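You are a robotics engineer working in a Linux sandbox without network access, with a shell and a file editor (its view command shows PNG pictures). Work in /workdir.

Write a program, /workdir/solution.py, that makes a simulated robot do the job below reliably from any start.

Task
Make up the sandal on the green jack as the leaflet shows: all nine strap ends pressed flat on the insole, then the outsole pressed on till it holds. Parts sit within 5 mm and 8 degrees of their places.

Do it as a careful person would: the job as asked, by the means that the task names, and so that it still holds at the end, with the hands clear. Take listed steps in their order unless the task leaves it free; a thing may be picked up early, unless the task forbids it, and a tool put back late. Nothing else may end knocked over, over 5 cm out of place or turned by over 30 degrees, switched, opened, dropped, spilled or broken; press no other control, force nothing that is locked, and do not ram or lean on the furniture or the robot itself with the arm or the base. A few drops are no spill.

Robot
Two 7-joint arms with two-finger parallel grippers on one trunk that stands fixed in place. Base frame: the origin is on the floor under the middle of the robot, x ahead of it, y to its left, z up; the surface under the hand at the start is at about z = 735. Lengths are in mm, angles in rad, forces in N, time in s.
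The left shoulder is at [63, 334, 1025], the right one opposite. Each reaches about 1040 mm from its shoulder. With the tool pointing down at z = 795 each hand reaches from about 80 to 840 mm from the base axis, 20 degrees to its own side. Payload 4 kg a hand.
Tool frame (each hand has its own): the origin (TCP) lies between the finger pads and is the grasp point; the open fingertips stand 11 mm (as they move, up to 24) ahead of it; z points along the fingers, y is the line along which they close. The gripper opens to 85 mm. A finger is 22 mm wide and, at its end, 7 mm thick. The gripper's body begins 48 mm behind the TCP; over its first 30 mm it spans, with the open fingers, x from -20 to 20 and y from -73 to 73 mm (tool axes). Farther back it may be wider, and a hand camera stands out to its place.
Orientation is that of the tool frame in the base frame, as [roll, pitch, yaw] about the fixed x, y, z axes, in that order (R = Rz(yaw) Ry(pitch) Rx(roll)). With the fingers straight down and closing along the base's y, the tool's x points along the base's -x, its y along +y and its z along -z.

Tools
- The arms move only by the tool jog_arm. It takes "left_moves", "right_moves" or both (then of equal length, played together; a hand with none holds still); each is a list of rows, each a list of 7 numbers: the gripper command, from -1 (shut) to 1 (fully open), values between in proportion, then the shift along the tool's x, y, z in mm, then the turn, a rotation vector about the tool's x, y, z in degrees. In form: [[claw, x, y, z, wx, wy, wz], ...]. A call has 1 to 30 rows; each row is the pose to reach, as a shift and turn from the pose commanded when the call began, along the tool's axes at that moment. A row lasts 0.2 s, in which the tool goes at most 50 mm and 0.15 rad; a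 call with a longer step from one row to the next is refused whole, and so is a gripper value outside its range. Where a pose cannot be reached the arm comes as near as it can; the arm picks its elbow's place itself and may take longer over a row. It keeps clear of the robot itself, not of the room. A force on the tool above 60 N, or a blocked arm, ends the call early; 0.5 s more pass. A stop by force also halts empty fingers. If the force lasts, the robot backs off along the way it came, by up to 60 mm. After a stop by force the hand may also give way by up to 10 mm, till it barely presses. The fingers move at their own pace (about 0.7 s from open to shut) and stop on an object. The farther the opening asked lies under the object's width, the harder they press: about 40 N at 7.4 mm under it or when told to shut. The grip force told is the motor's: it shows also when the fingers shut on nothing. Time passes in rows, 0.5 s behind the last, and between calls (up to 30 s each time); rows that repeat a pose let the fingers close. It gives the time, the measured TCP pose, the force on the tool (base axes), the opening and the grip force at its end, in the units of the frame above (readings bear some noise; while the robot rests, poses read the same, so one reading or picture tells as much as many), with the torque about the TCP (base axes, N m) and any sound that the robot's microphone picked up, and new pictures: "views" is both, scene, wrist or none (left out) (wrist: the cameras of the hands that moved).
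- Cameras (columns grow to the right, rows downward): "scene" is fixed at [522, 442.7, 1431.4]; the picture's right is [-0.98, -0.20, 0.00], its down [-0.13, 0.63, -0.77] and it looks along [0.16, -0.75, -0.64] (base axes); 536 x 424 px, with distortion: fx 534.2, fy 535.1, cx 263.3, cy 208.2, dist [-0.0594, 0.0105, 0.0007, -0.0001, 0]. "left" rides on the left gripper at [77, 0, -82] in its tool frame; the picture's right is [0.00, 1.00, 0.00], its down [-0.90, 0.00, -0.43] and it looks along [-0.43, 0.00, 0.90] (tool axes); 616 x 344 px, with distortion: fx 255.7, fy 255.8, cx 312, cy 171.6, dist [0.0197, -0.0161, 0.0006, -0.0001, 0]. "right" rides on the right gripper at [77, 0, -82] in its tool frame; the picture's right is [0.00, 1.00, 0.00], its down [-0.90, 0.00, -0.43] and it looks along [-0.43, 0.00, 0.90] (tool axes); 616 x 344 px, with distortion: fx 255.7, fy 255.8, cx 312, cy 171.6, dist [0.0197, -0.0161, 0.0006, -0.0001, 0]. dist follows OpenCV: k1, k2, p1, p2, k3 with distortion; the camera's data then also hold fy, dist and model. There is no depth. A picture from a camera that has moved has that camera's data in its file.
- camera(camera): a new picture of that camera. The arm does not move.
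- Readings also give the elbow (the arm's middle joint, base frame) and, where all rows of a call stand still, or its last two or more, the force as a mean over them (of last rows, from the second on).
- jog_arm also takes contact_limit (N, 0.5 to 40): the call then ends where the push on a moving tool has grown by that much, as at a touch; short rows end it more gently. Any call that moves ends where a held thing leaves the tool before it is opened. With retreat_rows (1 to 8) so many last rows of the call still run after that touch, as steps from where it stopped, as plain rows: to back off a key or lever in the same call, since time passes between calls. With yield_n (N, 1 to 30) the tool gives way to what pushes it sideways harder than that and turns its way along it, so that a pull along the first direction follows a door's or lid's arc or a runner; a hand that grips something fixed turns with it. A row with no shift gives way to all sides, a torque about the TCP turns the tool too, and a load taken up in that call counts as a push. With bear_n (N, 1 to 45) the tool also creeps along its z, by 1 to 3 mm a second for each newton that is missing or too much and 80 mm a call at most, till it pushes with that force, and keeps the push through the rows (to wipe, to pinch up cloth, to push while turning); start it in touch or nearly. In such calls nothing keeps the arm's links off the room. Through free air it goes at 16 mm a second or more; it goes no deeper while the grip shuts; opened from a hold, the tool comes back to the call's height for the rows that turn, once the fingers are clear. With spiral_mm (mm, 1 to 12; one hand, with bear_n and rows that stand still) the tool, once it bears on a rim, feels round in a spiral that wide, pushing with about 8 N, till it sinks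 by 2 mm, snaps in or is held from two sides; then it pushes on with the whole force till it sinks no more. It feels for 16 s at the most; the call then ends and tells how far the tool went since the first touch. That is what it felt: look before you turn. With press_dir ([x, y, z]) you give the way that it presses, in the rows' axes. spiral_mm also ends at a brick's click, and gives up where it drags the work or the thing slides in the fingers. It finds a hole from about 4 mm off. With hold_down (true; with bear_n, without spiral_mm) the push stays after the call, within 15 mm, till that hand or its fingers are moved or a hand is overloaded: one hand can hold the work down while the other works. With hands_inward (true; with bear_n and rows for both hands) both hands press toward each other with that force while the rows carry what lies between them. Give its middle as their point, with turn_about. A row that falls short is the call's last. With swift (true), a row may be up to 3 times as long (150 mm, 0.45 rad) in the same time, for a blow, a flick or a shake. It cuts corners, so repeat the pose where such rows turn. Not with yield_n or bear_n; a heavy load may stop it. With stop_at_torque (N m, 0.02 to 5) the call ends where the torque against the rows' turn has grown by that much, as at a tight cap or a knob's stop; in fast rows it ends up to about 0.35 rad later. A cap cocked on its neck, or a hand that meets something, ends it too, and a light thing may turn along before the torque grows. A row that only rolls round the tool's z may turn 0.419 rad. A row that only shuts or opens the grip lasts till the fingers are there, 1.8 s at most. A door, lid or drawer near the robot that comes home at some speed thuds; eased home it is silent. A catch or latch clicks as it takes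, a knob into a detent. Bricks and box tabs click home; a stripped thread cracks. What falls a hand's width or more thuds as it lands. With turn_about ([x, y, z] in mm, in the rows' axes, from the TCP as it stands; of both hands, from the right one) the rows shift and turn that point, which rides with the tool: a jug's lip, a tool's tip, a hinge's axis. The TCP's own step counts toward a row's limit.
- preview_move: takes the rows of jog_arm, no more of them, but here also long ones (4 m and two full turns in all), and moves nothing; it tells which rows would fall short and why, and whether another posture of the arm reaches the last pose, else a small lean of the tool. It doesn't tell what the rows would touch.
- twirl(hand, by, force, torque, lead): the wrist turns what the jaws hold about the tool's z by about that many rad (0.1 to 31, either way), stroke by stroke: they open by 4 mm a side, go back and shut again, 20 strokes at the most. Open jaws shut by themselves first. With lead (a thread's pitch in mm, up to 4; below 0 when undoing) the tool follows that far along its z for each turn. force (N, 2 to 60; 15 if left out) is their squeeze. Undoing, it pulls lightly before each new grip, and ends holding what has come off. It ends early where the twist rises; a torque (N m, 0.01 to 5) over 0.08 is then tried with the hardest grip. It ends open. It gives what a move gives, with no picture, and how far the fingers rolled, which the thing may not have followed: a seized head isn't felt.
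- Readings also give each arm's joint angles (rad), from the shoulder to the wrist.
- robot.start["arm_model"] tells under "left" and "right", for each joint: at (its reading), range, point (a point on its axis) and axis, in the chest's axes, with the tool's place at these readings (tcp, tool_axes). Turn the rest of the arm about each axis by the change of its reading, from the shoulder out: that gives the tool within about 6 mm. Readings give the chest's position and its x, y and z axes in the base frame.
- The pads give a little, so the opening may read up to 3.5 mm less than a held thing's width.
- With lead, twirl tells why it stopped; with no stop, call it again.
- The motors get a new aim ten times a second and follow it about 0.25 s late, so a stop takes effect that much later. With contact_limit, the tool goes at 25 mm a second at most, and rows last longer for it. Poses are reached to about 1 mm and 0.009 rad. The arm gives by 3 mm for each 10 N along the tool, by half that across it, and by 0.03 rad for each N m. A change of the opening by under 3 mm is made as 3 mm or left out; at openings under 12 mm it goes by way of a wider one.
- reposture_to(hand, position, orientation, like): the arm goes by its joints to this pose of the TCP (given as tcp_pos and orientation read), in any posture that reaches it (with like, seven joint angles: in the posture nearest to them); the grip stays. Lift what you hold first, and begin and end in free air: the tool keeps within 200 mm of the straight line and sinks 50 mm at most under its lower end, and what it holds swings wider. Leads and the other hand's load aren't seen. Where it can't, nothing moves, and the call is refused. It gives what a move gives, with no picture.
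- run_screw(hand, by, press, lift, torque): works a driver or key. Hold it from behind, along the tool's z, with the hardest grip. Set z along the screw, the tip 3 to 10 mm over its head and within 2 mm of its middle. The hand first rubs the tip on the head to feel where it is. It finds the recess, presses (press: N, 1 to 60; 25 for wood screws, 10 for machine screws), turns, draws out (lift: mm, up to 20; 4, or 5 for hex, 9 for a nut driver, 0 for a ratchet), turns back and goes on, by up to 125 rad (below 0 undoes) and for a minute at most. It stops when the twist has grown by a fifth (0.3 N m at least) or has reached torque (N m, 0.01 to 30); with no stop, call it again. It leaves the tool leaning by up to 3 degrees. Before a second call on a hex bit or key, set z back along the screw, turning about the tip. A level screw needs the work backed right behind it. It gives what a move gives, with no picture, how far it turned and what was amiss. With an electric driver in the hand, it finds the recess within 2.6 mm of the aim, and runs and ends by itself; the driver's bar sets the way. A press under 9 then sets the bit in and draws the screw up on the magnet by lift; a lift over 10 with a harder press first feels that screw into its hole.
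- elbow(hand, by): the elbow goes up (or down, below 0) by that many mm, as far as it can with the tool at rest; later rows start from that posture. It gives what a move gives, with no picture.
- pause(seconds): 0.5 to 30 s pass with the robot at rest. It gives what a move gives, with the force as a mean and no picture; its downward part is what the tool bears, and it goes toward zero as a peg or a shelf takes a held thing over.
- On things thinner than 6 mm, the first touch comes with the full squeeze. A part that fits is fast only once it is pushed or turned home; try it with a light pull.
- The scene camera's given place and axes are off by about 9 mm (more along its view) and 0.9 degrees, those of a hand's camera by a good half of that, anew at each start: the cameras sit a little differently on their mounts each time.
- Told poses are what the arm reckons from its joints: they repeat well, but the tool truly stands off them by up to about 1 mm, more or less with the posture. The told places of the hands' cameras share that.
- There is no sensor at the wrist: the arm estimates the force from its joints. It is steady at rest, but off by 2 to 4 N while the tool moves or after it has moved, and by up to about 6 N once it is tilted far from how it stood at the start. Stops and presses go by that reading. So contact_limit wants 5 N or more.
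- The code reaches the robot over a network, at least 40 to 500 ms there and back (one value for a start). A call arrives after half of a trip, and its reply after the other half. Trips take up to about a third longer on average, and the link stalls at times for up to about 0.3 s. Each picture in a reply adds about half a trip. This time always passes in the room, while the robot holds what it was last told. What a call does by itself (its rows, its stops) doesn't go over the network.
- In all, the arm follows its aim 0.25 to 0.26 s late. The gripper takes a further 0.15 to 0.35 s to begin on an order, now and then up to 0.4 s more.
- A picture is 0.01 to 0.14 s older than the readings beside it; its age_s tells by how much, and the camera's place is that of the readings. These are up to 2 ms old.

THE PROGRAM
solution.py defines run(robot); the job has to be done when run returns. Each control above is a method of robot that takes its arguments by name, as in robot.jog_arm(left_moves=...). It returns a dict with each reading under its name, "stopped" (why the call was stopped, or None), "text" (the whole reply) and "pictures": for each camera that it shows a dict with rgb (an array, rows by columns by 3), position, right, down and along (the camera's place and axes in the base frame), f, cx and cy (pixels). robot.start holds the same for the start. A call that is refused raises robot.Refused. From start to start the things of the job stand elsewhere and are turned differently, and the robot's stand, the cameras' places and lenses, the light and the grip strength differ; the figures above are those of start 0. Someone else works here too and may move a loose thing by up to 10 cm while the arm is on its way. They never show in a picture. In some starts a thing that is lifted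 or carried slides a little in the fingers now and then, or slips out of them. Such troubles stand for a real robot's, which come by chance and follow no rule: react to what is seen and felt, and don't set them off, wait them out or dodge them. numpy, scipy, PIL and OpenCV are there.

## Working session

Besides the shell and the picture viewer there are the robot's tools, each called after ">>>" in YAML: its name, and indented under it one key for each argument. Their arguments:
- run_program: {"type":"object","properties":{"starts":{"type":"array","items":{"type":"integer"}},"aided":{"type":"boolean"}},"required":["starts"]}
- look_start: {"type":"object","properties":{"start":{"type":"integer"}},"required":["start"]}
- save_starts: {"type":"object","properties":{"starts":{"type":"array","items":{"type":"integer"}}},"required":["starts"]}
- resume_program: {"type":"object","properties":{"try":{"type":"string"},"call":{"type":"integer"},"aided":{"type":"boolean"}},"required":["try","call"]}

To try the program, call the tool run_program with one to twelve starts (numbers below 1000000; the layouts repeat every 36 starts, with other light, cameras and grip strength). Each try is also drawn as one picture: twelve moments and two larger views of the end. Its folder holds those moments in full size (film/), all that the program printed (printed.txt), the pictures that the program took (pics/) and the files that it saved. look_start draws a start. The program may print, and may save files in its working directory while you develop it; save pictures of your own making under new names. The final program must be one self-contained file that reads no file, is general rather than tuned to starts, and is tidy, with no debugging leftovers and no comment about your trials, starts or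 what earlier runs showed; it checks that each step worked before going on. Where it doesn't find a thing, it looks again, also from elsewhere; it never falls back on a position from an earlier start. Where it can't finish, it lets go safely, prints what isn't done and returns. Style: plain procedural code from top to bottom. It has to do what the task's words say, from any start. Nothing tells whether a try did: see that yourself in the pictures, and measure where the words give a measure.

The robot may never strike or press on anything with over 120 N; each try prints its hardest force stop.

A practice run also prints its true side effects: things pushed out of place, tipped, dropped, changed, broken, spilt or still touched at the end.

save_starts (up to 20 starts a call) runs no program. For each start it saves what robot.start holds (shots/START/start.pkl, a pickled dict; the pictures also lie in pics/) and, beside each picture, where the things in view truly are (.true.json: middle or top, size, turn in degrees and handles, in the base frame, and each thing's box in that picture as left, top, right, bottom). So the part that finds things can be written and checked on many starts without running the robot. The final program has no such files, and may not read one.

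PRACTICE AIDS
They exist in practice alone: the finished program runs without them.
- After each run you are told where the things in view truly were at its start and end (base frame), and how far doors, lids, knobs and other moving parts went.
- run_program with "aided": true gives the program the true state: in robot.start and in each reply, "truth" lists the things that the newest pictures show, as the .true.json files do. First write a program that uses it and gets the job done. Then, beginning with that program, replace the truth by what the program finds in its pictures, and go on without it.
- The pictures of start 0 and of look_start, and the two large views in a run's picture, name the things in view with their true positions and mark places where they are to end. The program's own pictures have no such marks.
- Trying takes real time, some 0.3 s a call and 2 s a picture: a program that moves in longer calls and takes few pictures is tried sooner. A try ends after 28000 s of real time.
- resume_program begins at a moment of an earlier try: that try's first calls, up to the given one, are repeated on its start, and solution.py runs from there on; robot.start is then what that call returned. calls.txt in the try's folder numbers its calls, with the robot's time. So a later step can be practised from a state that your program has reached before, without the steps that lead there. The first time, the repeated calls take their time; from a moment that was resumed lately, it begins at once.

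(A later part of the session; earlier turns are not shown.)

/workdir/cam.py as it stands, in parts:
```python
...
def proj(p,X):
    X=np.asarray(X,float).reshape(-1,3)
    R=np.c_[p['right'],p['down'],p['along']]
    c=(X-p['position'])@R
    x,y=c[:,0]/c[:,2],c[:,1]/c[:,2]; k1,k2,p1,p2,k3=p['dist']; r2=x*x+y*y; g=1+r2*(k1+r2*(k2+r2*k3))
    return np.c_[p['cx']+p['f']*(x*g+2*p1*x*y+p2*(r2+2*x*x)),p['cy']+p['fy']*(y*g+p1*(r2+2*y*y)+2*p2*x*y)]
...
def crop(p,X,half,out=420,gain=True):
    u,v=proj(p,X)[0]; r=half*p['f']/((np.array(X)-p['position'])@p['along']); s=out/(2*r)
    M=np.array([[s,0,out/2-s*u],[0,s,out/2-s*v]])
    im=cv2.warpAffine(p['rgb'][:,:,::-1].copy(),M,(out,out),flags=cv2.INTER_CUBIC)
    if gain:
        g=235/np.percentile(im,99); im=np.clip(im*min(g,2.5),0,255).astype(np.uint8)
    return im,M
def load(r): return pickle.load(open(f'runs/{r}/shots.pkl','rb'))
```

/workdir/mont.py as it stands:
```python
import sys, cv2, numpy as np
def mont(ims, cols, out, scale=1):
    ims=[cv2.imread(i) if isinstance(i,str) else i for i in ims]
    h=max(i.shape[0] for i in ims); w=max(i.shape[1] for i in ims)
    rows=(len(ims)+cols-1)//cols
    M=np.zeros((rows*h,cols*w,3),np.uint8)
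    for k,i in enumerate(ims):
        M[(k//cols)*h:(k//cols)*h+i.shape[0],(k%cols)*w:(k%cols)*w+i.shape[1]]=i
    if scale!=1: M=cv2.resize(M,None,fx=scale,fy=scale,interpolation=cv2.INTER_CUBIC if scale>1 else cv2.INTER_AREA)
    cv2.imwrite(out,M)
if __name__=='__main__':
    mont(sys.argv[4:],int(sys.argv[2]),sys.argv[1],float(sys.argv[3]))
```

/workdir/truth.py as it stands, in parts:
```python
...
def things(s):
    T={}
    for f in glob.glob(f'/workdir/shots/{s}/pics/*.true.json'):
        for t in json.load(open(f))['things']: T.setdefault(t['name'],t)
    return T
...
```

```bash
cd /workdir; cat src/xlib.py src/c1.py; head -c 1500 src/arm.py; echo; cat off.py
```

```text
import numpy as np, pickle, time
from scipy.spatial.transform import Rotation as Rot
np.set_printoptions(precision=1,suppress=True,linewidth=170)
S={}
def T(p=(0,0,0),rpy=(0,0,0)):
    M=np.eye(4); M[:3,:3]=Rot.from_euler('xyz',rpy,degrees=True).as_matrix(); M[:3,3]=p; return M
inv=np.linalg.inv
def six(M): return np.r_[M[:3,3],Rot.from_matrix(M[:3,:3]).as_euler('xyz',degrees=True)]
def down(p,yaw=0): return T(p,(0,0,yaw))@T(rpy=(0,180,0))
def up(M,h): return T((0,0,h))@M
def back(M,h): return M@T((0,0,-h))
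def setup(robot):
    S.update(robot=robot,last=robot.start,shots=[],truth={},chest=np.array([0,0,1024.8]))
    S['arm']=robot.start.get('arm_model') or ARM
    S['grip']={h:(1. if robot.start[h+'_finger_gap']>80 else robot.start[h+'_finger_gap']/42.5-1-(.2 if robot.start[h+'_grasp_force']>5 else 0)) for h in ('left','right')}
    note(robot.start)
def note(r):
    S['last']=r
    for t in r.get('truth') or []: S['truth'][t['name']]=t
    for k,p in (r.get('pictures') or {}).items():
        p=dict(p,hand=k,truth=r.get('truth'),tag=S.get('tag'))
        if k!='scene': p['tcp']=pose(k); p['gap']=r[k+'_finger_gap']
        S['shots'].append(p)
    return r
def pose(h):
    r=S['last']; return T(r[h+'_tcp_pos'],np.degrees(r[h+'_orientation']))
def chain(h,q):
    m=S['arm'][h]; q=np.atleast_2d(q); n=len(q)
    R=np.tile(np.eye(3),(n,1,1)); t=np.zeros((n,3)); P=[];A=[]
    for j in range(7):
        a=np.array(m['axis'][j]); a=a/np.linalg.norm(a); c=np.array(m['point'][j])
        P.append(R@c+t); A.append(R@a)
        Q=Rot.from_rotvec(np.outer(q[:,j]-m['at'][j],a)).as_matrix()
        R=R@Q; t=P[-1]-R@c
    c0=S['chest']; M=np.tile(np.eye(4),(n,1,1)); M[:,:3,3]=R@np.array(m['tcp'])+t+c0; M[:,:3,:3]=R@Rot.from_matrix(np.array(m['tool_axes']).T).as_matrix()
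    return M, np.stack(P,1)+c0, np.stack(A,1)
def ik(h,M):
    M=np.reshape(M,(-1,4,4)); p=M[:,:3,3]; R=M[:,:3,:3]; n=len(p); m=S['arm'][h]
    lo,hi=np.array(m['range']).T
    w=p-309*R[:,:,2]-np.array(m['point'][1])-S['chest']
    q=np.tile([0,.6,0,1.4,0,1.0,0],(n,1)); q[:,0]=np.arctan2(w[:,1],w[:,0])*m['axis'][0][2]
    for it in range(50):
        X,P,A=chain(h,q); x=X[:,:3,3]; Rx=X[:,:3,:3]
        e=np.c_[p-x,300*Rot.from_matrix(R@Rx.transpose(0,2,1)).as_rotvec()]
        if it==0:
            tw=Rot.from_matrix(Rx.transpose(0,2,1)@R).as_quat(); 
            q[:,6]+=2*np.arctan2(tw[:,2],tw[:,3])*np.sign((A[:,6]*Rx[:,:,2]).sum(1)); continue
        J=np.concatenate([np.cross(A,x[:,None]-P),300*A],2).transpose(0,2,1)
        G=J.transpose(0,2,1)@np.linalg.inv(J@J.transpose(0,2,1)+(400 if it<35 else 25)*np.eye(6))
        pull=-0.15*q*[0,0,1,0,.3,0,0]*(it<35)
        dq=(G@e[:,:,None])[:,:,0]+pull-(G@J@pull[:,:,None])[:,:,0]
        q+=dq*np.minimum(1,0.3/(abs(dq).max(1,keepdims=True)+1e-9))
        q[:,:6]=np.clip(q[:,:6],lo[:6]+[.1,.1,.1,.2,.1,.1],hi[:6]-.1)
    q[:,6]=(q[:,6]+np.pi)%(2*np.pi)-np.pi
    return q,np.linalg.norm(e,axis=1)
def between(A,B,step,ang=.13):
    w=Rot.from_matrix(A[:3,:3].T@B[:3,:3]).as_rotvec(); n=max(1,int(np.ceil(max(np.linalg.norm(B[:3,3]-A[:3,3])/step,np.linalg.norm(w)/ang)))); out=[]
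    for k in range(1,n+1):
        M=np.eye(4); M[:3,:3]=A[:3,:3]@Rot.from_rotvec(w*k/n).as_matrix(); M[:3,3]=A[:3,3]+(B[:3,3]-A[:3,3])*k/n; out.append(M)
    return out
def move(h,*way,step=40,gap=None,hold=0,say=None,**kw):
    if gap is not None: S['grip'][h]=gap/42.5-1
    A=pose(h); path=[]
    for B in way or [A]: path+=between(A,B,step); A=B
    path+=[A]*hold; ref=inv(pose(h))
    while path:
        rows=[[float(x) for x in (max(-1,S['grip'][h]),*D[:3,3],*np.degrees(Rot.from_matrix(D[:3,:3]).as_rotvec()))] for D in ref@np.array(path[:30])]
        r=note(S['robot'].jog_arm(**{h+'_moves':rows},**kw)); ref=inv(path[:30][-1]); path=path[30:]
        if r['stopped']: break
    e=six(inv(A)@pose(h))
    if say or r['stopped'] or abs(e).max()>2: print(say,'t',r['time'],h,r['stopped'],'at',pose(h)[:3,3],'err',e,'F',r[h+'_force'],'gap',r[h+'_finger_gap'],r[h+'_grasp_force'],r.get('sound'))
    return r
def travel(h,M,**kw):
    q1,e=ik(h,M); q0=np.array(S['last'][h+'_joint angles'])
    if e[0]>1 or abs(q1[0,6])>3: print('unreachable',e,q1)
    n=int(abs(q1-q0).max()/.3)+1; s=np.linspace(0,1,n+1)[1:-1]; A=pose(h); way=[]
    if n>1:
        way=chain(h,q0+np.outer(s,q1[0]-q0))[0]; way[:,:3,3]=A[:3,3]+np.outer(s,M[:3,3]-A[:3,3])
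    return move(h,*way,M,**kw)
CAM=T((76.5,0,-81.35),(-25.5,0,90))
def campose(target,dist,az,tilt,upd=10):
    return T(target,(0,0,az))@T(rpy=(0,-tilt,0))@T((0,0,dist))@T(rpy=(0,-upd,0))@T(rpy=(180,0,90))@inv(CAM)
def snap(h,tag=None):
    S['tag']=tag; r=S['robot'].camera(camera=h); L=S['last']
    for t in r.get('truth') or []: S['truth'][t['name']]=t
    p=dict(r['pictures'][h],hand=h,truth=r.get('truth'),tag=tag)
    if h!='scene': p['tcp']=pose(h); p['gap']=L[h+'_finger_gap']
    S['shots'].append(p); return p
def dump(): pickle.dump(S['shots'],open('shots.pkl','wb'))
def tru(n):
    t=[v for k,v in S['truth'].items() if k.endswith(n)][0]; return T(t['centre'],(0,0,t['yaw']))
def show(*ns):
    for n in ns:
        for k,t in S['truth'].items():
            if k.endswith(n): print('   ',k,t['centre'],t.get('yaw'),t.get('tilt'),t.get('now'),t.get('pivot'))
ORD='first second third fourth fifth sixth seventh eighth ninth'.split()
PIV=np.array([(10.1,33.9,90),(33,34,87),(56.9,30,71),(72.7,9.7,0),(60,-13.6,-50),(40,-26.5,-65),(17.2,-30.6,-90),(-26.3,-25.6,-90),(-26.1,28.3,90)])
def utruth():
    L={t['name']:t for t in S['shots'][-1]['truth']}
    A=[(0,0,0)];B=[L['moulded upper']['centre']]
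    for o,p in zip(ORD,PIV):
        if o+' strap end' in L: A.append((p[0],p[1],34.5)); B.append(L[o+' strap end']['pivot'])
    if len(A)<3: return tru('upper')
    A,B=np.array(A),np.array(B); M=np.eye(4); M[:3,:3]=Rot.align_vectors(B-B.mean(0),A-A.mean(0))[0].as_matrix(); M[:3,3]=B.mean(0)-M[:3,:3]@A.mean(0); return M
def rel(n): return six(inv(J)@tru(n))
import cv2
def proj(p,X):
    R=np.c_[p['right'],p['down'],p['along']]; c=(np.reshape(X,(-1,3))-p['position'])@R
    return np.c_[p['cx']+p['f']*c[:,0]/c[:,2],p['cy']+p['fy']*c[:,1]/c[:,2]]
def lean(M,target,h,a):
    d=np.array(target[:2])-(60,330 if h=='left' else -330); az=np.degrees(np.arctan2(d[1],d[0]))
    return T(target,(0,0,az))@T(rpy=(0,-a,0))@inv(T(target,(0,0,az)))@M
def view(h,target,dist,az,tilt,side=0,tag=None):
    M0=T(target,(0,0,az))@T(rpy=(side,0,0))@inv(T(target,(0,0,az)))@campose(target,dist,az,tilt,8)
    Ms=np.array([lean(M0,target,h,a) for a in range(0,46,5)])
    q,e=ik(h,Ms); ok=np.nonzero((e<1)&(abs(q[:,6])<2.7))[0]
    if not len(ok): print('no view',h,target,az,tilt,side); return
    M=Ms[ok[0]]; M[2,3]=max(M[2,3],880); S['tag']=tag
    travel(h,M); snap(h,tag); d=np.array(S['last'][h+'_joint angles'])

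def run(robot):
    setup(robot)
    travel('left',down((380,380,1030),180)); 
    for x,y in ((480,-400),(700,-400),(700,-130),(480,-130)):
        view('right',(x+40,y,735),380,180,0,tag='survey')
    travel('right',down((380,-380,1030),180))
    for x,y in ((480,170),(700,170),(700,-60),(480,-60)):
        view('left',(x+40,y,735),380,180,0,tag='survey')
    gx,gy=np.meshgrid(np.arange(380,950,4.),np.arange(-400,300,4.)); P=np.c_[gx.ravel(),gy.ravel(),gx.ravel()*0+760]; acc=0
    for p in S['shots'][3:]:
        uv=proj(p,P).astype(np.float32); c=cv2.remap(p['rgb'],uv[:,0].reshape(gx.shape),uv[:,1].reshape(gx.shape),cv2.INTER_LINEAR).astype(float)
        acc=acc+((c[...,1]>1.12*c[...,0]+2)&(c[...,1]>1.02*c[...,2]))
    acc=cv2.GaussianBlur(acc.astype(np.float32),(0,0),9); k=acc.argmax(); J=np.r_[P[k,:2],775]; print('jack',J)
    for h in ('left','right'):
        for az,tilt,side in ((180,0,0),(100,25,0),(260,25,0),(180,-20,0)): view(h,J,235,az,tilt,side,'jack')
        for n in ('upper','last','insole','outsole'):
            c=tru(n)[:3,3]
            if (c[1]>-90)==(h=='left'):
                for az,tilt,side in ((180,0,0),(180,0,25),(180,0,-25)): view(h,c,235,az,tilt,side,n)
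        travel(h,down((380,380 if h=='left' else -380,1030),180))
    for p in S['shots']:
        p['truth']=None
    S['shots'].append(S['truth']); dump()
ARM={'left': {'at': [0.06039, 0.29845, -0.56392, 1.2898, 0.15795, 1.59698, 2.54068], 'range': [[-3.05433, 3.05433], [-2.19911, 2.19911], [-3.05433, 3.05433], [0.03491, 2.53073], [-3.05433, 3.05433], [-2.04204, 2.04204], [-3.05433, 3.05433]], 'point': [[60.0, 330.0, -128.4], [60.3, 335.4, 0.0], [122.4, 338.0, 201.1], [180.6, 329.1, 403.2], [349.0, 206.3, 409.7], [436.3, 146.3, 412.5], [436.3, 146.2, 245.0]], 'axis': [[0.0, 0.0, -1.0], [0.0604, 0.9982, 0.0], [0.2934, -0.0177, 0.9558], [0.5609, 0.8128, -0.1571], [0.8251, -0.5643, 0.0264], [0.5645, 0.8254, 0.0001], [0.0002, -0.0001, -1.0]], 'slides': [False, False, False, False, False, False, False], 'tcp': [436.3, 146.2, 103.0], 'tool_axes': [[-1.0, -0.001, -0.0002], [-0.001, 1.0, -0.0001], [0.0002, -0.0001, -1.0]]}, 'right': {'at': [-0.70372, 0.54838, -1.36973, 1.47201, 0.53686, 1.55352, 2.49792], 'range': [[-3.05433, 3.05433], [-2.19911, 2.19911], [-3.05433, 3.05433], [0.03491, 2.53073], [-3.05433, 3.05433], [-2.04204, 2.04204], [-3.05433, 3.05433]], 'point': [[60.0, -330.0, -128.4], [56.5, -334.1, 0.0], [136.0, -409.9, 179.5], [216.4, -476.5, 362.3], [379.8, -346.9, 361.5], [464.4, -283.2, 359.5], [464.0, -283.3, 192.0]], 'axis': [[0.0, 0.0, 1.0], [0.6471, 0.7624, 0.0], [-0.3974, 0.3373, -0.8534], [-0.5083, 0.6934, 0.5108], [-0.7995, -0.6004, 0.0194], [-0.6005, 0.7996, -0.0007], [0.0013, 0.0019, 1.0]], 'slides': [False, False, False, False, False, False, False], 'tcp': [463.8, -283.6, 50.0], 'tool_axes': [[-1.0, -0.0004, 0.00
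import glob,pickle,time,sys,os
for f in sorted(glob.glob('/workdir/p/[a-c]_*.py')): exec(compile(open(f).read(),f,'exec'))
from mont import mont
np.set_printoptions(precision=1,suppress=True,linewidth=170)
def six(M): return np.r_[M[:3,3],Rotation.from_matrix(M[:3,:3]).as_euler('xyz',degrees=True)]
def shapes(): world['shapes']=dict(jack=jack_shape(),upper=upper_shape(),last=last_shape(),insole=insole_shape(),outsole=outsole_shape())
RUNS=['019_start0','019_start5']+['020_start%d'%s for s in (1,4,9,16,20,23,31,32,34,10)]
NAMES=dict(upper='moulded upper',last='drilled last',insole='cemented insole',outsole='filled outsole',rest='toe rest')
ORD='first second third fourth fifth sixth seventh eighth ninth'.split()
def true_pose(T,n):
    t=T[NAMES[n]]; M=frame(t['centre'],(0,0,t['yaw']))
    if n=='upper' and t['tilt']:
        A=[(0,0,0)];B=[t['centre']]
        for o,s in zip(ORD,STRAPS):
            if o+' strap end' in T: A.append((s[0],s[1],34.5)); B.append(T[o+' strap end']['pivot'])
        A,B=np.array(A),np.array(B); M[:3,:3]=Rotation.align_vectors(B-B.mean(0),A-A.mean(0))[0].as_matrix(); M[:3,3]=B.mean(0)-M[:3,:3]@A.mean(0)
    return M
def load(r,cal=True):
    S=pickle.load(open(f'/workdir/runs/{r}/shots.pkl','rb')); T=S.pop()
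    world['mount']={p['hand']:inv(p['tcp'])@camera_pose(p) for p in S[:3] if p['hand']!='scene'}
    world['mount_error']={h:np.eye(4) for h in HANDS}; world['jack']={}
    if cal: world['mount_error'],world['jack']=pickle.load(open(f'/workdir/runs/{r}/cal.pkl','rb'))
    V=[dict(make_view(p['hand'],p,p['gap']),tag=p['tag']) for p in S[3:]]
    V=[v for v,w in zip(V,V[1:]+[None]) if w is None or apart(v['told'],w['told'])[0]>20]
    return V,T
def draw(view,things,C,half,out=450,lab='',others=(),dots=True):
    uv,l=project(view,np.array(C,float)); r=half*256/l[2]; s=out/(2*r); M=np.array([[s,0,out/2-s*uv[0]],[0,s,out/2-s*uv[1]]])
    im=cv2.warpAffine(view['tone'][:,:,::-1].copy(),M,(out,out),flags=cv2.INTER_CUBIC); im=(np.maximum(im,0)/12)**2-4; im=np.maximum(im,0)
    im=np.clip(255*(im/(np.percentile(im,99.5)+1))**.8,0,255).astype(np.uint8)
    fr=cv2.warpAffine(open_pixels(view),M,(out,out)); im[fr==0,0]=120
    for sh,P in things if dots else ():
        for u in edge_pixels(view,carry(P,edges_seen(sh,P,eye_of(view)[:3,3],others)))[1]*s+M[:,2]:
            if abs(u).max()<3000: cv2.circle(im,(int(u[0]*16),int(u[1]*16)),13,(255,0,255),-1,cv2.LINE_AA,4)
    cv2.putText(im,str(lab),(5,22),0,.7,(0,0,255),2); return im
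shapes()
```

View /workdir/start0/pics/000_scene.png

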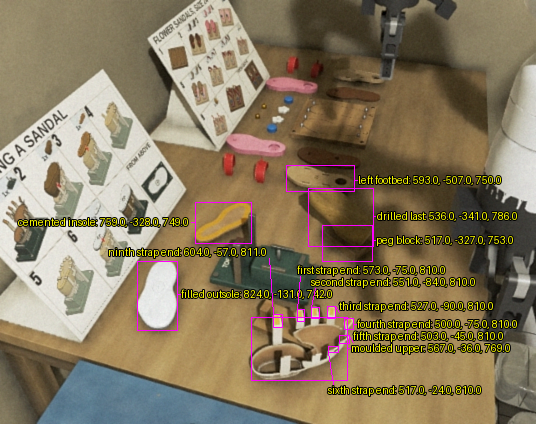

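```bash
cd /workdir; ls runs shots | head -80; ls runs/018*; cat sv.py; cat calall.py; cat src/x1.py src/x2.py
```

```text
runs:
002_start1
004_start0
005_start0
006_start29
007_start29
008_start29
009_start29
010_start29
011_start29
012_start29
013_start29
014_start29
015_start29
016_start29
017_start29
018_start29
019_start0
019_start5
020_start1
020_start10
020_start16
020_start20
020_start23
020_start31
020_start32
020_start34
020_start4
020_start9

shots:
0
1
10
11
12
13
14
15
16
17
18
19
2
20
21
22
23
24
25
26
27
28
29
3
30
31
32
33
34
35
36
37
4
5
6
7
8
9
calls.txt
film
film.png
pics
printed.txt
shots.pkl
solution.py
import sys,cam,numpy as np
from mont import mont
S=cam.load(sys.argv[1]); I=eval(sys.argv[2])
mont([S[i]['rgb'][:,:,::-1].copy() for i in I],int(sys.argv[3]),'v/a.png',float(sys.argv[4]))
from off import *
FL=np.array(FINGER_LINES,float); res=[]
for r in RUNS:
    V,T=load(r,False); sh=world['shapes']['jack']
    sv=[v for v in V if v['tag']=='survey']
    J=pickle.load(open(f'runs/{r}/cal.pkl','rb'))[1]['right']@frame((4,-3,0),(0,0,3)); J=refine(sh,J,sv,LEVEL,COARSE,shift=8); s=r
    for h in HANDS:
        vs=[v for v in V if v['tag']=='jack' and v['hand']==h]; al=[v for v in V if v['hand']==h and v['tag'] in('jack','survey')]
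        B=dict(al[0],tone=np.mean([v['tone'] for v in al],0)); B.pop('field',None)
        world['jack'][h]=calibrate(h,J,vs,B); s+=f" {six(world['jack'][h])[[0,1,5]]} {six(world['mount_error'][h])} {agreement(sh,world['jack'][h],vs):.2f}"
        row=[]
        for a,b in FL:
            for side in (-1,1):
                e=carry(B['tool'],line(a*(1,side,1),b*(1,side,1),.4)); shown,o,w,pull=edge_equations(B,e,2,0,False)
                pl=pull@B['tool'][:3,:3]*(1,side,1)
                row.append((pl*(o*w)[:,None]).sum(0)/((pl**2).sum(1)*w).sum() if w.sum()>1 else np.full(3,np.nan))
        res.append(row)
    print(s)
    pickle.dump((world['mount_error'],world['jack']),open(f'runs/{r}/cal.pkl','wb'))
np.set_printoptions(precision=2)
res=np.array(res).reshape(-1,len(FL),2,3); print(np.c_[np.nanmedian(res,0).reshape(-1,6),np.nanstd(res,0).reshape(-1,6)])
J=T((611.3,-92.6,735),(0,0,5.16))
def run(robot):
    setup(robot); h='left'
    travel('right',down((400,-520,1050),180),say='park')
    travel(h,campose((405,97,770),250,150,0),say='look'); snap(h)
    U=tru('upper'); show('upper')
    best=None
    for yaw in (90,-90):
        G=T((-63.5,1.7,-25),(0,-20,0))@down((0,0,24),yaw)
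        P=J@T((3.5,-1.7,84.4))
        q,e=ik(h,[U@G,P@G]); print(yaw,q,e); c=abs(q[:,6]).max()
        if best is None or c<best[0]: best=c,G
    G=best[1]
    travel(h,back(U@G,70),gap=26,say='pre'); snap(h)
    move(h,U@G,step=15,contact_limit=6,say='in'); snap(h)
    move(h,gap=0,hold=5,say='shut'); snap(h); show('upper')
    move(h,up(U@G,30),step=10,say='lift')
    move(h,up(U@G,170),say='lift'); snap(h); snap('scene'); show('upper','strap end')
    print(six(inv(pose(h))@tru('upper')),six(inv(G)))
    travel(h,up(P@G,80),say='over'); snap(h); show('upper')
    dump()
J=T((611.3,-92.6,735),(0,0,5.16))
def run(robot):
    setup(robot); h='left'; snap(h)
    U=utruth(); P=J@T((6.9,-2,84.4)); best=None
    for k,sg in ((8,1),(7,-1)):
        G=T((*PIV[k][:2],18),(-30*sg,0,0))@down((0,0,13.5),90*sg)
        q,e=ik(h,[U@G,P@G]); print(sg,q,e); c=abs(q[:,6]).max()+e.max()
        if best is None or c<best[0]: best=c,G
    G=best[1]
    travel(h,back(U@G,70),gap=27,say='pre'); snap(h)
    move(h,U@G,step=15,contact_limit=6,say='in'); snap(h); print(six(inv(U)@utruth()))
    move(h,gap=0,hold=5,say='shut'); snap(h); print(six(inv(U)@utruth()))
    move(h,up(U@G,30),step=10,say='lift')
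    move(h,up(U@G,170),say='lift'); snap(h); print(six(inv(pose(h)@inv(G))@utruth()))
    travel(h,up(P@G,80),say='over'); snap(h); print(six(inv(pose(h)@inv(G))@utruth()))
    P=P@inv(utruth())@pose(h)
    move(h,up(P,55)); move(h,up(P,8),step=8,contact_limit=5,say='near'); snap(h); print(six(inv(J)@utruth()))
    move(h,up(P,-4),step=2,contact_limit=5,say='down'); snap(h); print(six(inv(J)@utruth()))
    move(h,gap=24,hold=4,say='open')
    move(h,back(pose(h),50),up(back(pose(h),50),50),step=15,say='out'); snap(h); print(six(inv(J)@utruth()))
    dump()
```

```bash
cd /workdir; ls runs/018_start29/film runs/018_start29/pics | head -40; for r in 010 011 012 013 014 015 016 017; do echo $r $(wc -l < runs/${r}_start29/calls.txt) $(ls runs/${r}_start29/pics | wc -l); done; cat mont.py truth.py; sed -n '/^def run/,$p' runs/016_start29/solution.py
```

```text
runs/018_start29/film:
00_0s.png
01_6s.png
02_6s.png
03_12s.png
04_17s.png
05_17s.png
06_23s.png
07_23s.png
08_29s.png
09_35s.png
10_35s.png
11_40s.png

runs/018_start29/pics:
005_left.json
005_left.png
007_left.json
007_left.png
010_left.json
010_left.png
013_left.json
013_left.png
016_left.json
016_left.png
019_left.json
019_left.png
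022_left.json
022_left.png
025_left.json
025_left.png
028_left.json
028_left.png
010 75 20
011 69 14
012 114 14
013 193 24
014 128 22
015 146 12
016 199 26
017 89 8
import sys, cv2, numpy as np
def mont(ims, cols, out, scale=1):
    ims=[cv2.imread(i) if isinstance(i,str) else i for i in ims]
    h=max(i.shape[0] for i in ims); w=max(i.shape[1] for i in ims)
    rows=(len(ims)+cols-1)//cols
    M=np.zeros((rows*h,cols*w,3),np.uint8)
    for k,i in enumerate(ims):
        M[(k//cols)*h:(k//cols)*h+i.shape[0],(k%cols)*w:(k%cols)*w+i.shape[1]]=i
    if scale!=1: M=cv2.resize(M,None,fx=scale,fy=scale,interpolation=cv2.INTER_CUBIC if scale>1 else cv2.INTER_AREA)
    cv2.imwrite(out,M)
if __name__=='__main__':
    mont(sys.argv[4:],int(sys.argv[2]),sys.argv[1],float(sys.argv[3]))
import json,glob,pickle,numpy as np
from scipy.spatial.transform import Rotation as Rot
ORD='first second third fourth fifth sixth seventh eighth ninth'.split()
def things(s):
    T={}
    for f in glob.glob(f'/workdir/shots/{s}/pics/*.true.json'):
        for t in json.load(open(f))['things']: T.setdefault(t['name'],t)
    return T
if __name__=='__main__':
    P={o:[] for o in ORD}
    for s in range(36):
        T=things(s); u=T['moulded upper']
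        if u['tilt']==0:
            R=Rot.from_euler('z',u['yaw'],degrees=True).as_matrix()
            for o in ORD:
                t=T.get(o+' strap end')
                if t: P[o].append(np.r_[R.T@(np.array(t['pivot'])-u['centre']),R.T@(np.array(t['centre'])-u['centre']),R.T@t['axis'],t['now']])
    M={o:np.mean(P[o],0) for o in ORD}
    np.set_printoptions(precision=2,suppress=True,linewidth=150)
    for o in ORD: print(o,len(P[o]),M[o],np.std(P[o],0).max().round(2))
    pickle.dump(M,open('straps.pkl','wb'))
    for s in range(36):
        T=things(s); u=T['moulded upper']
        A=[];B=[]
        for o in ORD:
            t=T.get(o+' strap end')
            if t:
                A+=[M[o][:3],M[o][6:9]*100]; B+=[np.array(t['pivot'])-u['centre'],np.array(t['axis'])*100]
        if u['tilt']:
            if not A: print(s,'none',u); continue
            R,e=Rot.align_vectors(B,A); print(s,len(A)//2,u['centre'],u['yaw'],u['tilt'],'rpy',R.as_euler('xyz',degrees=True),'up',R.as_matrix()[2],round(e,1),set(T[k]['now'] for k in T if 'strap end' in k))
def run(robot):
    setup(robot); h='left'; S['grip'][h]=-1; snap(h)
    for dx in (6,4.5,3,1.5):
        H=inv(pose(h))@tru('outsole')
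        P=J@T((rel('insole')[0]+dx-.5,0,125.5),(0,0,.5))@inv(H)
        if dx==6: travel(h,up(P,50)); move(h,up(P,15))
        move(h,up(P,8))
        move(h,up(P,-4),step=2,contact_limit=5); snap(h); st()
        P=pose(h)
        move(h,gap=72,hold=4); move(h,up(P,30)); move(h,J@down((-6,0,134+23+10),180),gap=0,hold=3)
        move(h,J@down((-6,0,134+23-5),180),step=2,contact_limit=5)
        F=40
        try: r=move(h,hold=29,bear_n=F,yield_n=3,say='press %d'%F)
        except robot.Refused as e: print(e); r=move(h,hold=29,bear_n=F,say='press %d'%F)
        move(h,up(pose(h),20+.75*F),step=10)
        move(h,up(P,30),gap=72,hold=3); snap(h); st(); move(h,P,step=10)
        move(h,up(P,4),step=2); f0=note(robot.pause(seconds=1.5))[h+'_force']; move(h,P,step=2); move(h,gap=0,hold=4)
        move(h,up(P,4),step=2); f1=note(robot.pause(seconds=1.5))[h+'_force']; snap(h); print(f0,f1); st()
        if tru('upper')[2,3]>821: break
    dump()
```

View /workdir/runs/016_start29/film.png

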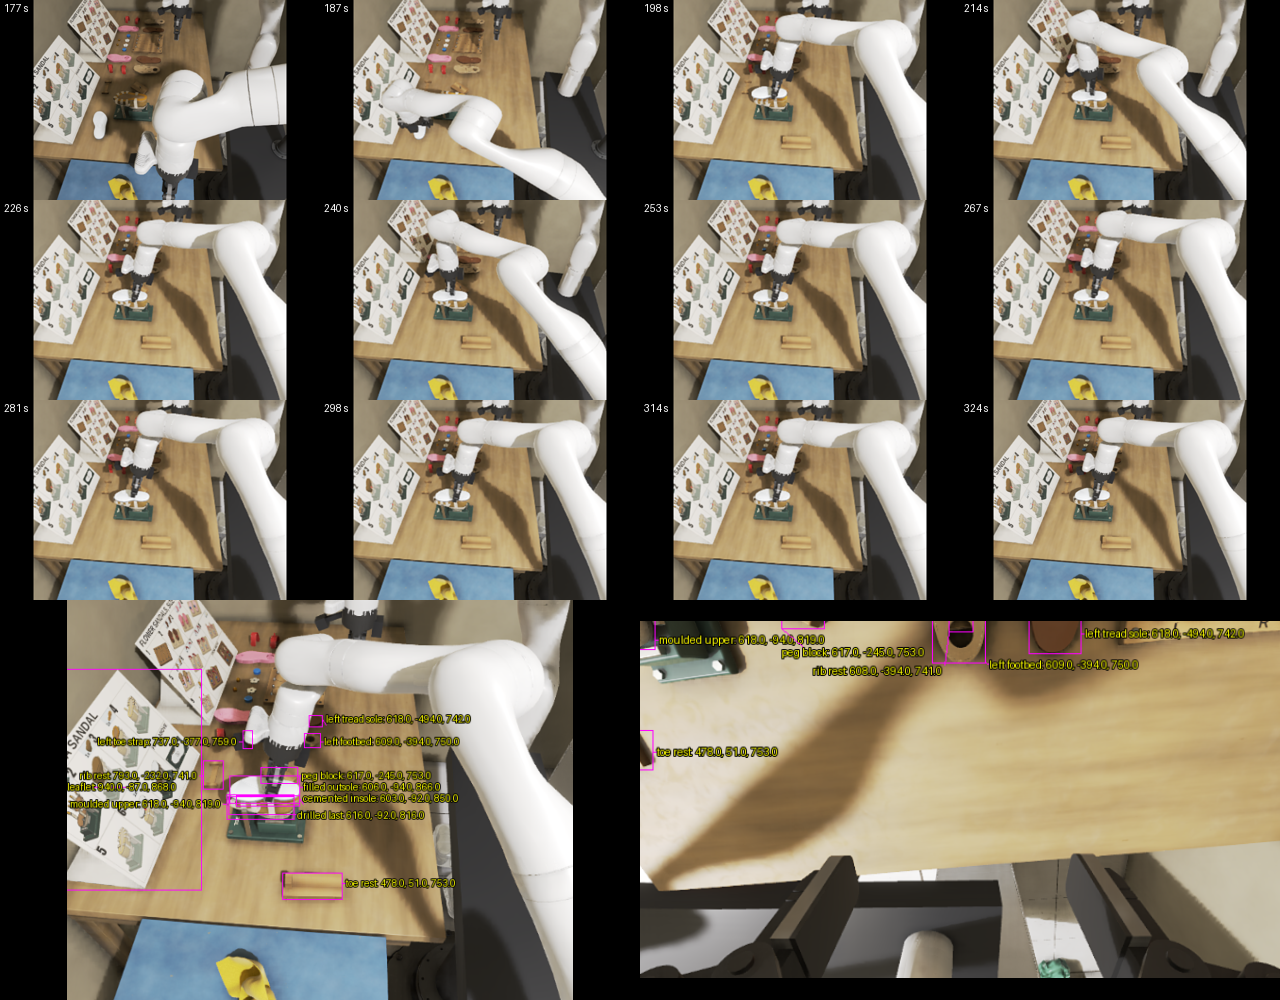

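```bash
cd /workdir; export OMP_NUM_THREADS=1 OPENBLAS_NUM_THREADS=1; cat > t.py <<'E'
from truth import *
for s in range(36):
    T=things(s)
    L=[(k,t['centre'],t.get('yaw'),t.get('size')) for k,t in T.items() if 'leaflet' in k]
    f=lambda n:(T[n]['centre'][:2],T[n]['yaw']) if n in T else None
    print(s,L[:1] and L[0][1:],f('cemented insole'),f('filled outsole'))
print(sorted(T)); print(T.get('rib rest'),T.get('peg block'),T.get('toe rest'))
E
python t.py; cat cam.py | head -30
```

```text
0 [] ([759.0, -328.0], -123.0) ([824.0, -131.0], 102.0)
1 [] ([793.0, -228.0], -89.0) ([782.0, -6.0], -88.0)
2 [] ([775.0, -104.0], -98.0) ([708.0, 145.0], -101.0)
3 [] ([741.0, -267.0], -51.0) ([785.0, -11.0], 94.0)
4 [] ([753.0, -289.0], -68.0) ([821.0, -36.0], 105.0)
5 [] ([681.0, -358.0], -67.0) ([770.0, -103.0], -86.0)
6 [] ([768.0, -361.0], -99.0) ([795.0, -67.0], -107.0)
7 [] ([745.0, -393.0], -98.0) ([753.0, -89.0], -81.0)
8 [] ([786.0, -222.0], -83.0) ([679.0, 42.0], -81.0)
9 [] ([782.0, -316.0], -89.0) ([745.0, -134.0], -73.0)
10 [] ([790.0, -203.0], -94.0) ([696.0, -8.0], 101.0)
11 [] ([775.0, -127.0], -72.0) ([725.0, 39.0], -72.0)
12 [] ([768.0, -270.0], -64.0) ([742.0, -22.0], -68.0)
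13 [] ([685.0, -417.0], -63.0) ([765.0, -127.0], -70.0)
14 [] ([778.0, -308.0], -86.0) ([770.0, -2.0], -92.0)
15 [] ([778.0, -236.0], -88.0) ([754.0, 0.0], -89.0)
16 [] ([770.0, -109.0], -71.0) ([774.0, 69.0], -80.0)
17 [] ([799.0, -160.0], -76.0) ([756.0, 37.0], -67.0)
18 [] ([737.0, -319.0], -107.0) ([738.0, -38.0], -81.0)
19 [] ([773.0, -184.0], -87.0) ([709.0, 69.0], -89.0)
20 [] ([794.0, -368.0], -100.0) ([688.0, -447.0], 78.0)
21 [] ([754.0, -237.0], -97.0) ([738.0, 45.0], -79.0)
22 [] ([749.0, -337.0], -85.0) ([710.0, 27.0], 116.0)
23 [] ([816.0, -235.0], -88.0) ([749.0, 11.0], -81.0)
24 [] ([729.0, -299.0], -64.0) ([764.0, -38.0], -85.0)
25 [] ([733.0, -308.0], -91.0) ([738.0, -12.0], 81.0)
26 [] ([780.0, -173.0], -77.0) ([734.0, 72.0], -69.0)
27 [] ([790.0, -325.0], -112.0) ([781.0, -20.0], -94.0)
28 [] ([751.0, -228.0], -103.0) ([718.0, -1.0], 105.0)
29 [] ([794.0, -232.0], -83.0) ([747.0, 3.0], -73.0)
30 [] ([805.0, -218.0], -45.0) ([741.0, 56.0], -86.0)
31 [] ([747.0, -349.0], -91.0) ([788.0, -130.0], 104.0)
32 [] ([921.0, -35.0], -67.0) ([804.0, 253.0], -58.0)
33 [] ([799.0, -98.0], -80.0) ([766.0, 92.0], 91.0)
34 [] ([804.0, -341.0], -95.0) ([830.0, -133.0], -85.0)
35 [] ([812.0, -174.0], -94.0) ([688.0, 48.0], -83.0)
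['cemented insole', 'drilled last', 'eighth strap end', 'fifth strap end', 'filled outsole', 'first strap end', 'fourth strap end', 'left footbed', 'moulded upper', 'ninth strap end', 'polishing cloth', 'second strap end', 'seventh strap end', 'sixth strap end', 'third strap end', 'toe rest']
None None {'name': 'toe rest', 'centre': [507.0, 67.0, 753.0], 'size': [125.0, 56.0, 36.0], 'yaw': 7.0, 'tilt': 0, 'foot_top_z': [735.0, 771.0], 'box': [259, 335, 349, 389]}
import numpy as np, cv2, pickle
def K_(p): return np.array([[p['f'],0,p['cx']],[0,p['fy'],p['cy']],[0,0,1.]])
def proj(p,X):
    X=np.asarray(X,float).reshape(-1,3)
    R=np.c_[p['right'],p['down'],p['along']]
    c=(X-p['position'])@R
    x,y=c[:,0]/c[:,2],c[:,1]/c[:,2]; k1,k2,p1,p2,k3=p['dist']; r2=x*x+y*y; g=1+r2*(k1+r2*(k2+r2*k3))
    return np.c_[p['cx']+p['f']*(x*g+2*p1*x*y+p2*(r2+2*x*x)),p['cy']+p['fy']*(y*g+p1*(r2+2*y*y)+2*p2*x*y)]
def ray(p,uv):
    n=cv2.undistortPoints(np.asarray(uv,float).reshape(-1,1,2),K_(p),np.array(p['dist'])).reshape(-1,2)
    d=np.c_[n,np.ones(len(n))]@np.c_[p['right'],p['down'],p['along']].T
    return d/np.linalg.norm(d,axis=1)[:,None]
def crop(p,X,half,out=420,gain=True):
    u,v=proj(p,X)[0]; r=half*p['f']/((np.array(X)-p['position'])@p['along']); s=out/(2*r)
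    M=np.array([[s,0,out/2-s*u],[0,s,out/2-s*v]])
    im=cv2.warpAffine(p['rgb'][:,:,::-1].copy(),M,(out,out),flags=cv2.INTER_CUBIC)
    if gain:
        g=235/np.percentile(im,99); im=np.clip(im*min(g,2.5),0,255).astype(np.uint8)
    return im,M
def load(r): return pickle.load(open(f'runs/{r}/shots.pkl','rb'))
```

```bash
cd /workdir; export OMP_NUM_THREADS=1 OPENBLAS_NUM_THREADS=1; cat > t.py <<'E'
import pickle,glob
for r in sorted(glob.glob('runs/0[12][90]_*')):
    S=pickle.load(open(r+'/shots.pkl','rb')); T=S[-1]
    if 'hand' in T: continue
    print(r[5:],[(t['centre'],t['yaw'],t['size']) for k,t in T.items() if 'leaflet' in k], T['cemented insole']['centre'],T['filled outsole']['centre'])
print(sorted(T)); print(T.get('rib rest'),T.get('peg block'),T.get('leaflet'))
E
python t.py
cat > t.py <<'E'
import cam,numpy as np,cv2,pickle
from mont import mont
from scipy.spatial.transform import Rotation as R
out=[]
B=[(-20,20,-73,73,-78,-48),(-38,38,-45,45,-150,-78),(38,105,-32,32,-190,-62),(-48,48,-48,48,-309,-150)]
for s in (0,3,7,12,20,25):
    st=pickle.load(open(f'shots/{s}/start.pkl','rb')); p=st['pictures']['scene']
    for h in ('left','right'):
        M=R.from_euler('xyz',st[h+'_orientation']).as_matrix(); t=np.array(st[h+'_tcp_pos'])
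        c=M@[20,0,-90]+t; uv=cam.proj(p,c)[0]
        if not(20<uv[0]<516 and 30<uv[1]<400): continue
        im,A=cam.crop(p,c,150,420)
        for b in B:
            P=np.stack(np.meshgrid(b[:2],b[2:4],b[4:]),-1).reshape(-1,3); u=cam.proj(p,P@M.T+t)@A[:,:2].T+A[:,2]
            cv2.polylines(im,[cv2.convexHull(u.astype(np.int32))],True,(0,0,255),1)
        out.append(im)
print(len(out)); mont(out[:6],3,'v/a.png')
E
python t.py
```

```text
019_start0 [([988.0, -229.0, 868.0], -96.0, [420.0, 193.0, 265.0])] [759.0, -328.0, 749.0] [824.0, -131.0, 742.0]
019_start5 [([929.0, -230.0, 868.0], -94.0, [420.0, 193.0, 265.0])] [681.0, -358.0, 749.0] [770.0, -103.0, 742.0]
020_start1 [([947.0, -91.0, 868.0], -87.0, [420.0, 193.0, 265.0])] [793.0, -228.0, 749.0] [782.0, -6.0, 742.0]
020_start10 [([947.0, -153.0, 868.0], -87.0, [420.0, 193.0, 265.0])] [790.0, -203.0, 749.0] [696.0, -8.0, 742.0]
020_start16 [([944.0, -55.0, 868.0], -81.0, [420.0, 193.0, 265.0])] [770.0, -109.0, 749.0] [774.0, 69.0, 742.0]
020_start20 [([948.0, -383.0, 868.0], -99.0, [420.0, 193.0, 265.0])] [794.0, -368.0, 749.0] [688.0, -447.0, 742.0]
020_start23 [([973.0, -126.0, 868.0], -83.0, [420.0, 193.0, 265.0])] [816.0, -235.0, 749.0] [749.0, 11.0, 742.0]
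020_start31 [([950.0, -278.0, 868.0], -93.0, [420.0, 193.0, 265.0])] [747.0, -349.0, 749.0] [788.0, -130.0, 742.0]
020_start32 [([1018.0, 236.0, 868.0], -59.0, [420.0, 193.0, 265.0])] [921.0, -35.0, 749.0] [804.0, 253.0, 742.0]
020_start34 [([974.0, -299.0, 868.0], -99.0, [420.0, 193.0, 265.0])] [804.0, -341.0, 749.0] [830.0, -133.0, 742.0]
020_start4 [([988.0, -149.0, 868.0], -88.0, [420.0, 193.0, 265.0])] [753.0, -289.0, 749.0] [821.0, -36.0, 742.0]
020_start9 [([931.0, -139.0, 868.0], -82.0, [420.0, 193.0, 265.0])] [782.0, -316.0, 749.0] [745.0, -134.0, 742.0]
['cemented insole', 'cream jar', 'drilled last', 'eighth strap end', 'fifth strap end', 'filled outsole', 'first strap end', 'fourth strap end', 'leaflet', 'left footbed', 'left instep strap', 'left midsole', 'left toe strap', 'left tread sole', 'moulded upper', 'ninth strap end', 'peg block', 'polishing cloth', 'rib rest', 'second strap end', 'seventh strap end', 'shoe brush', 'sixth strap end', 'third strap end', 'toe rest', 'wax stick']
{'name': 'rib rest', 'centre': [781.0, -316.0, 741.0], 'size': [90.0, 36.0, 12.0], 'yaw': -89.0, 'tilt': 0, 'foot_top_z': [735.0, 747.0]} {'name': 'peg block', 'centre': [513.0, -324.0, 753.0], 'size': [85.0, 50.0, 36.0], 'yaw': -25.0, 'tilt': 0, 'foot_top_z': [735.0, 771.0]} {'name': 'leaflet', 'centre': [931.0, -139.0, 868.0], 'size': [420.0, 193.0, 265.0], 'yaw': -82.0, 'tilt': 0, 'foot_top_z': [735.0, 1000.0]}
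6
```

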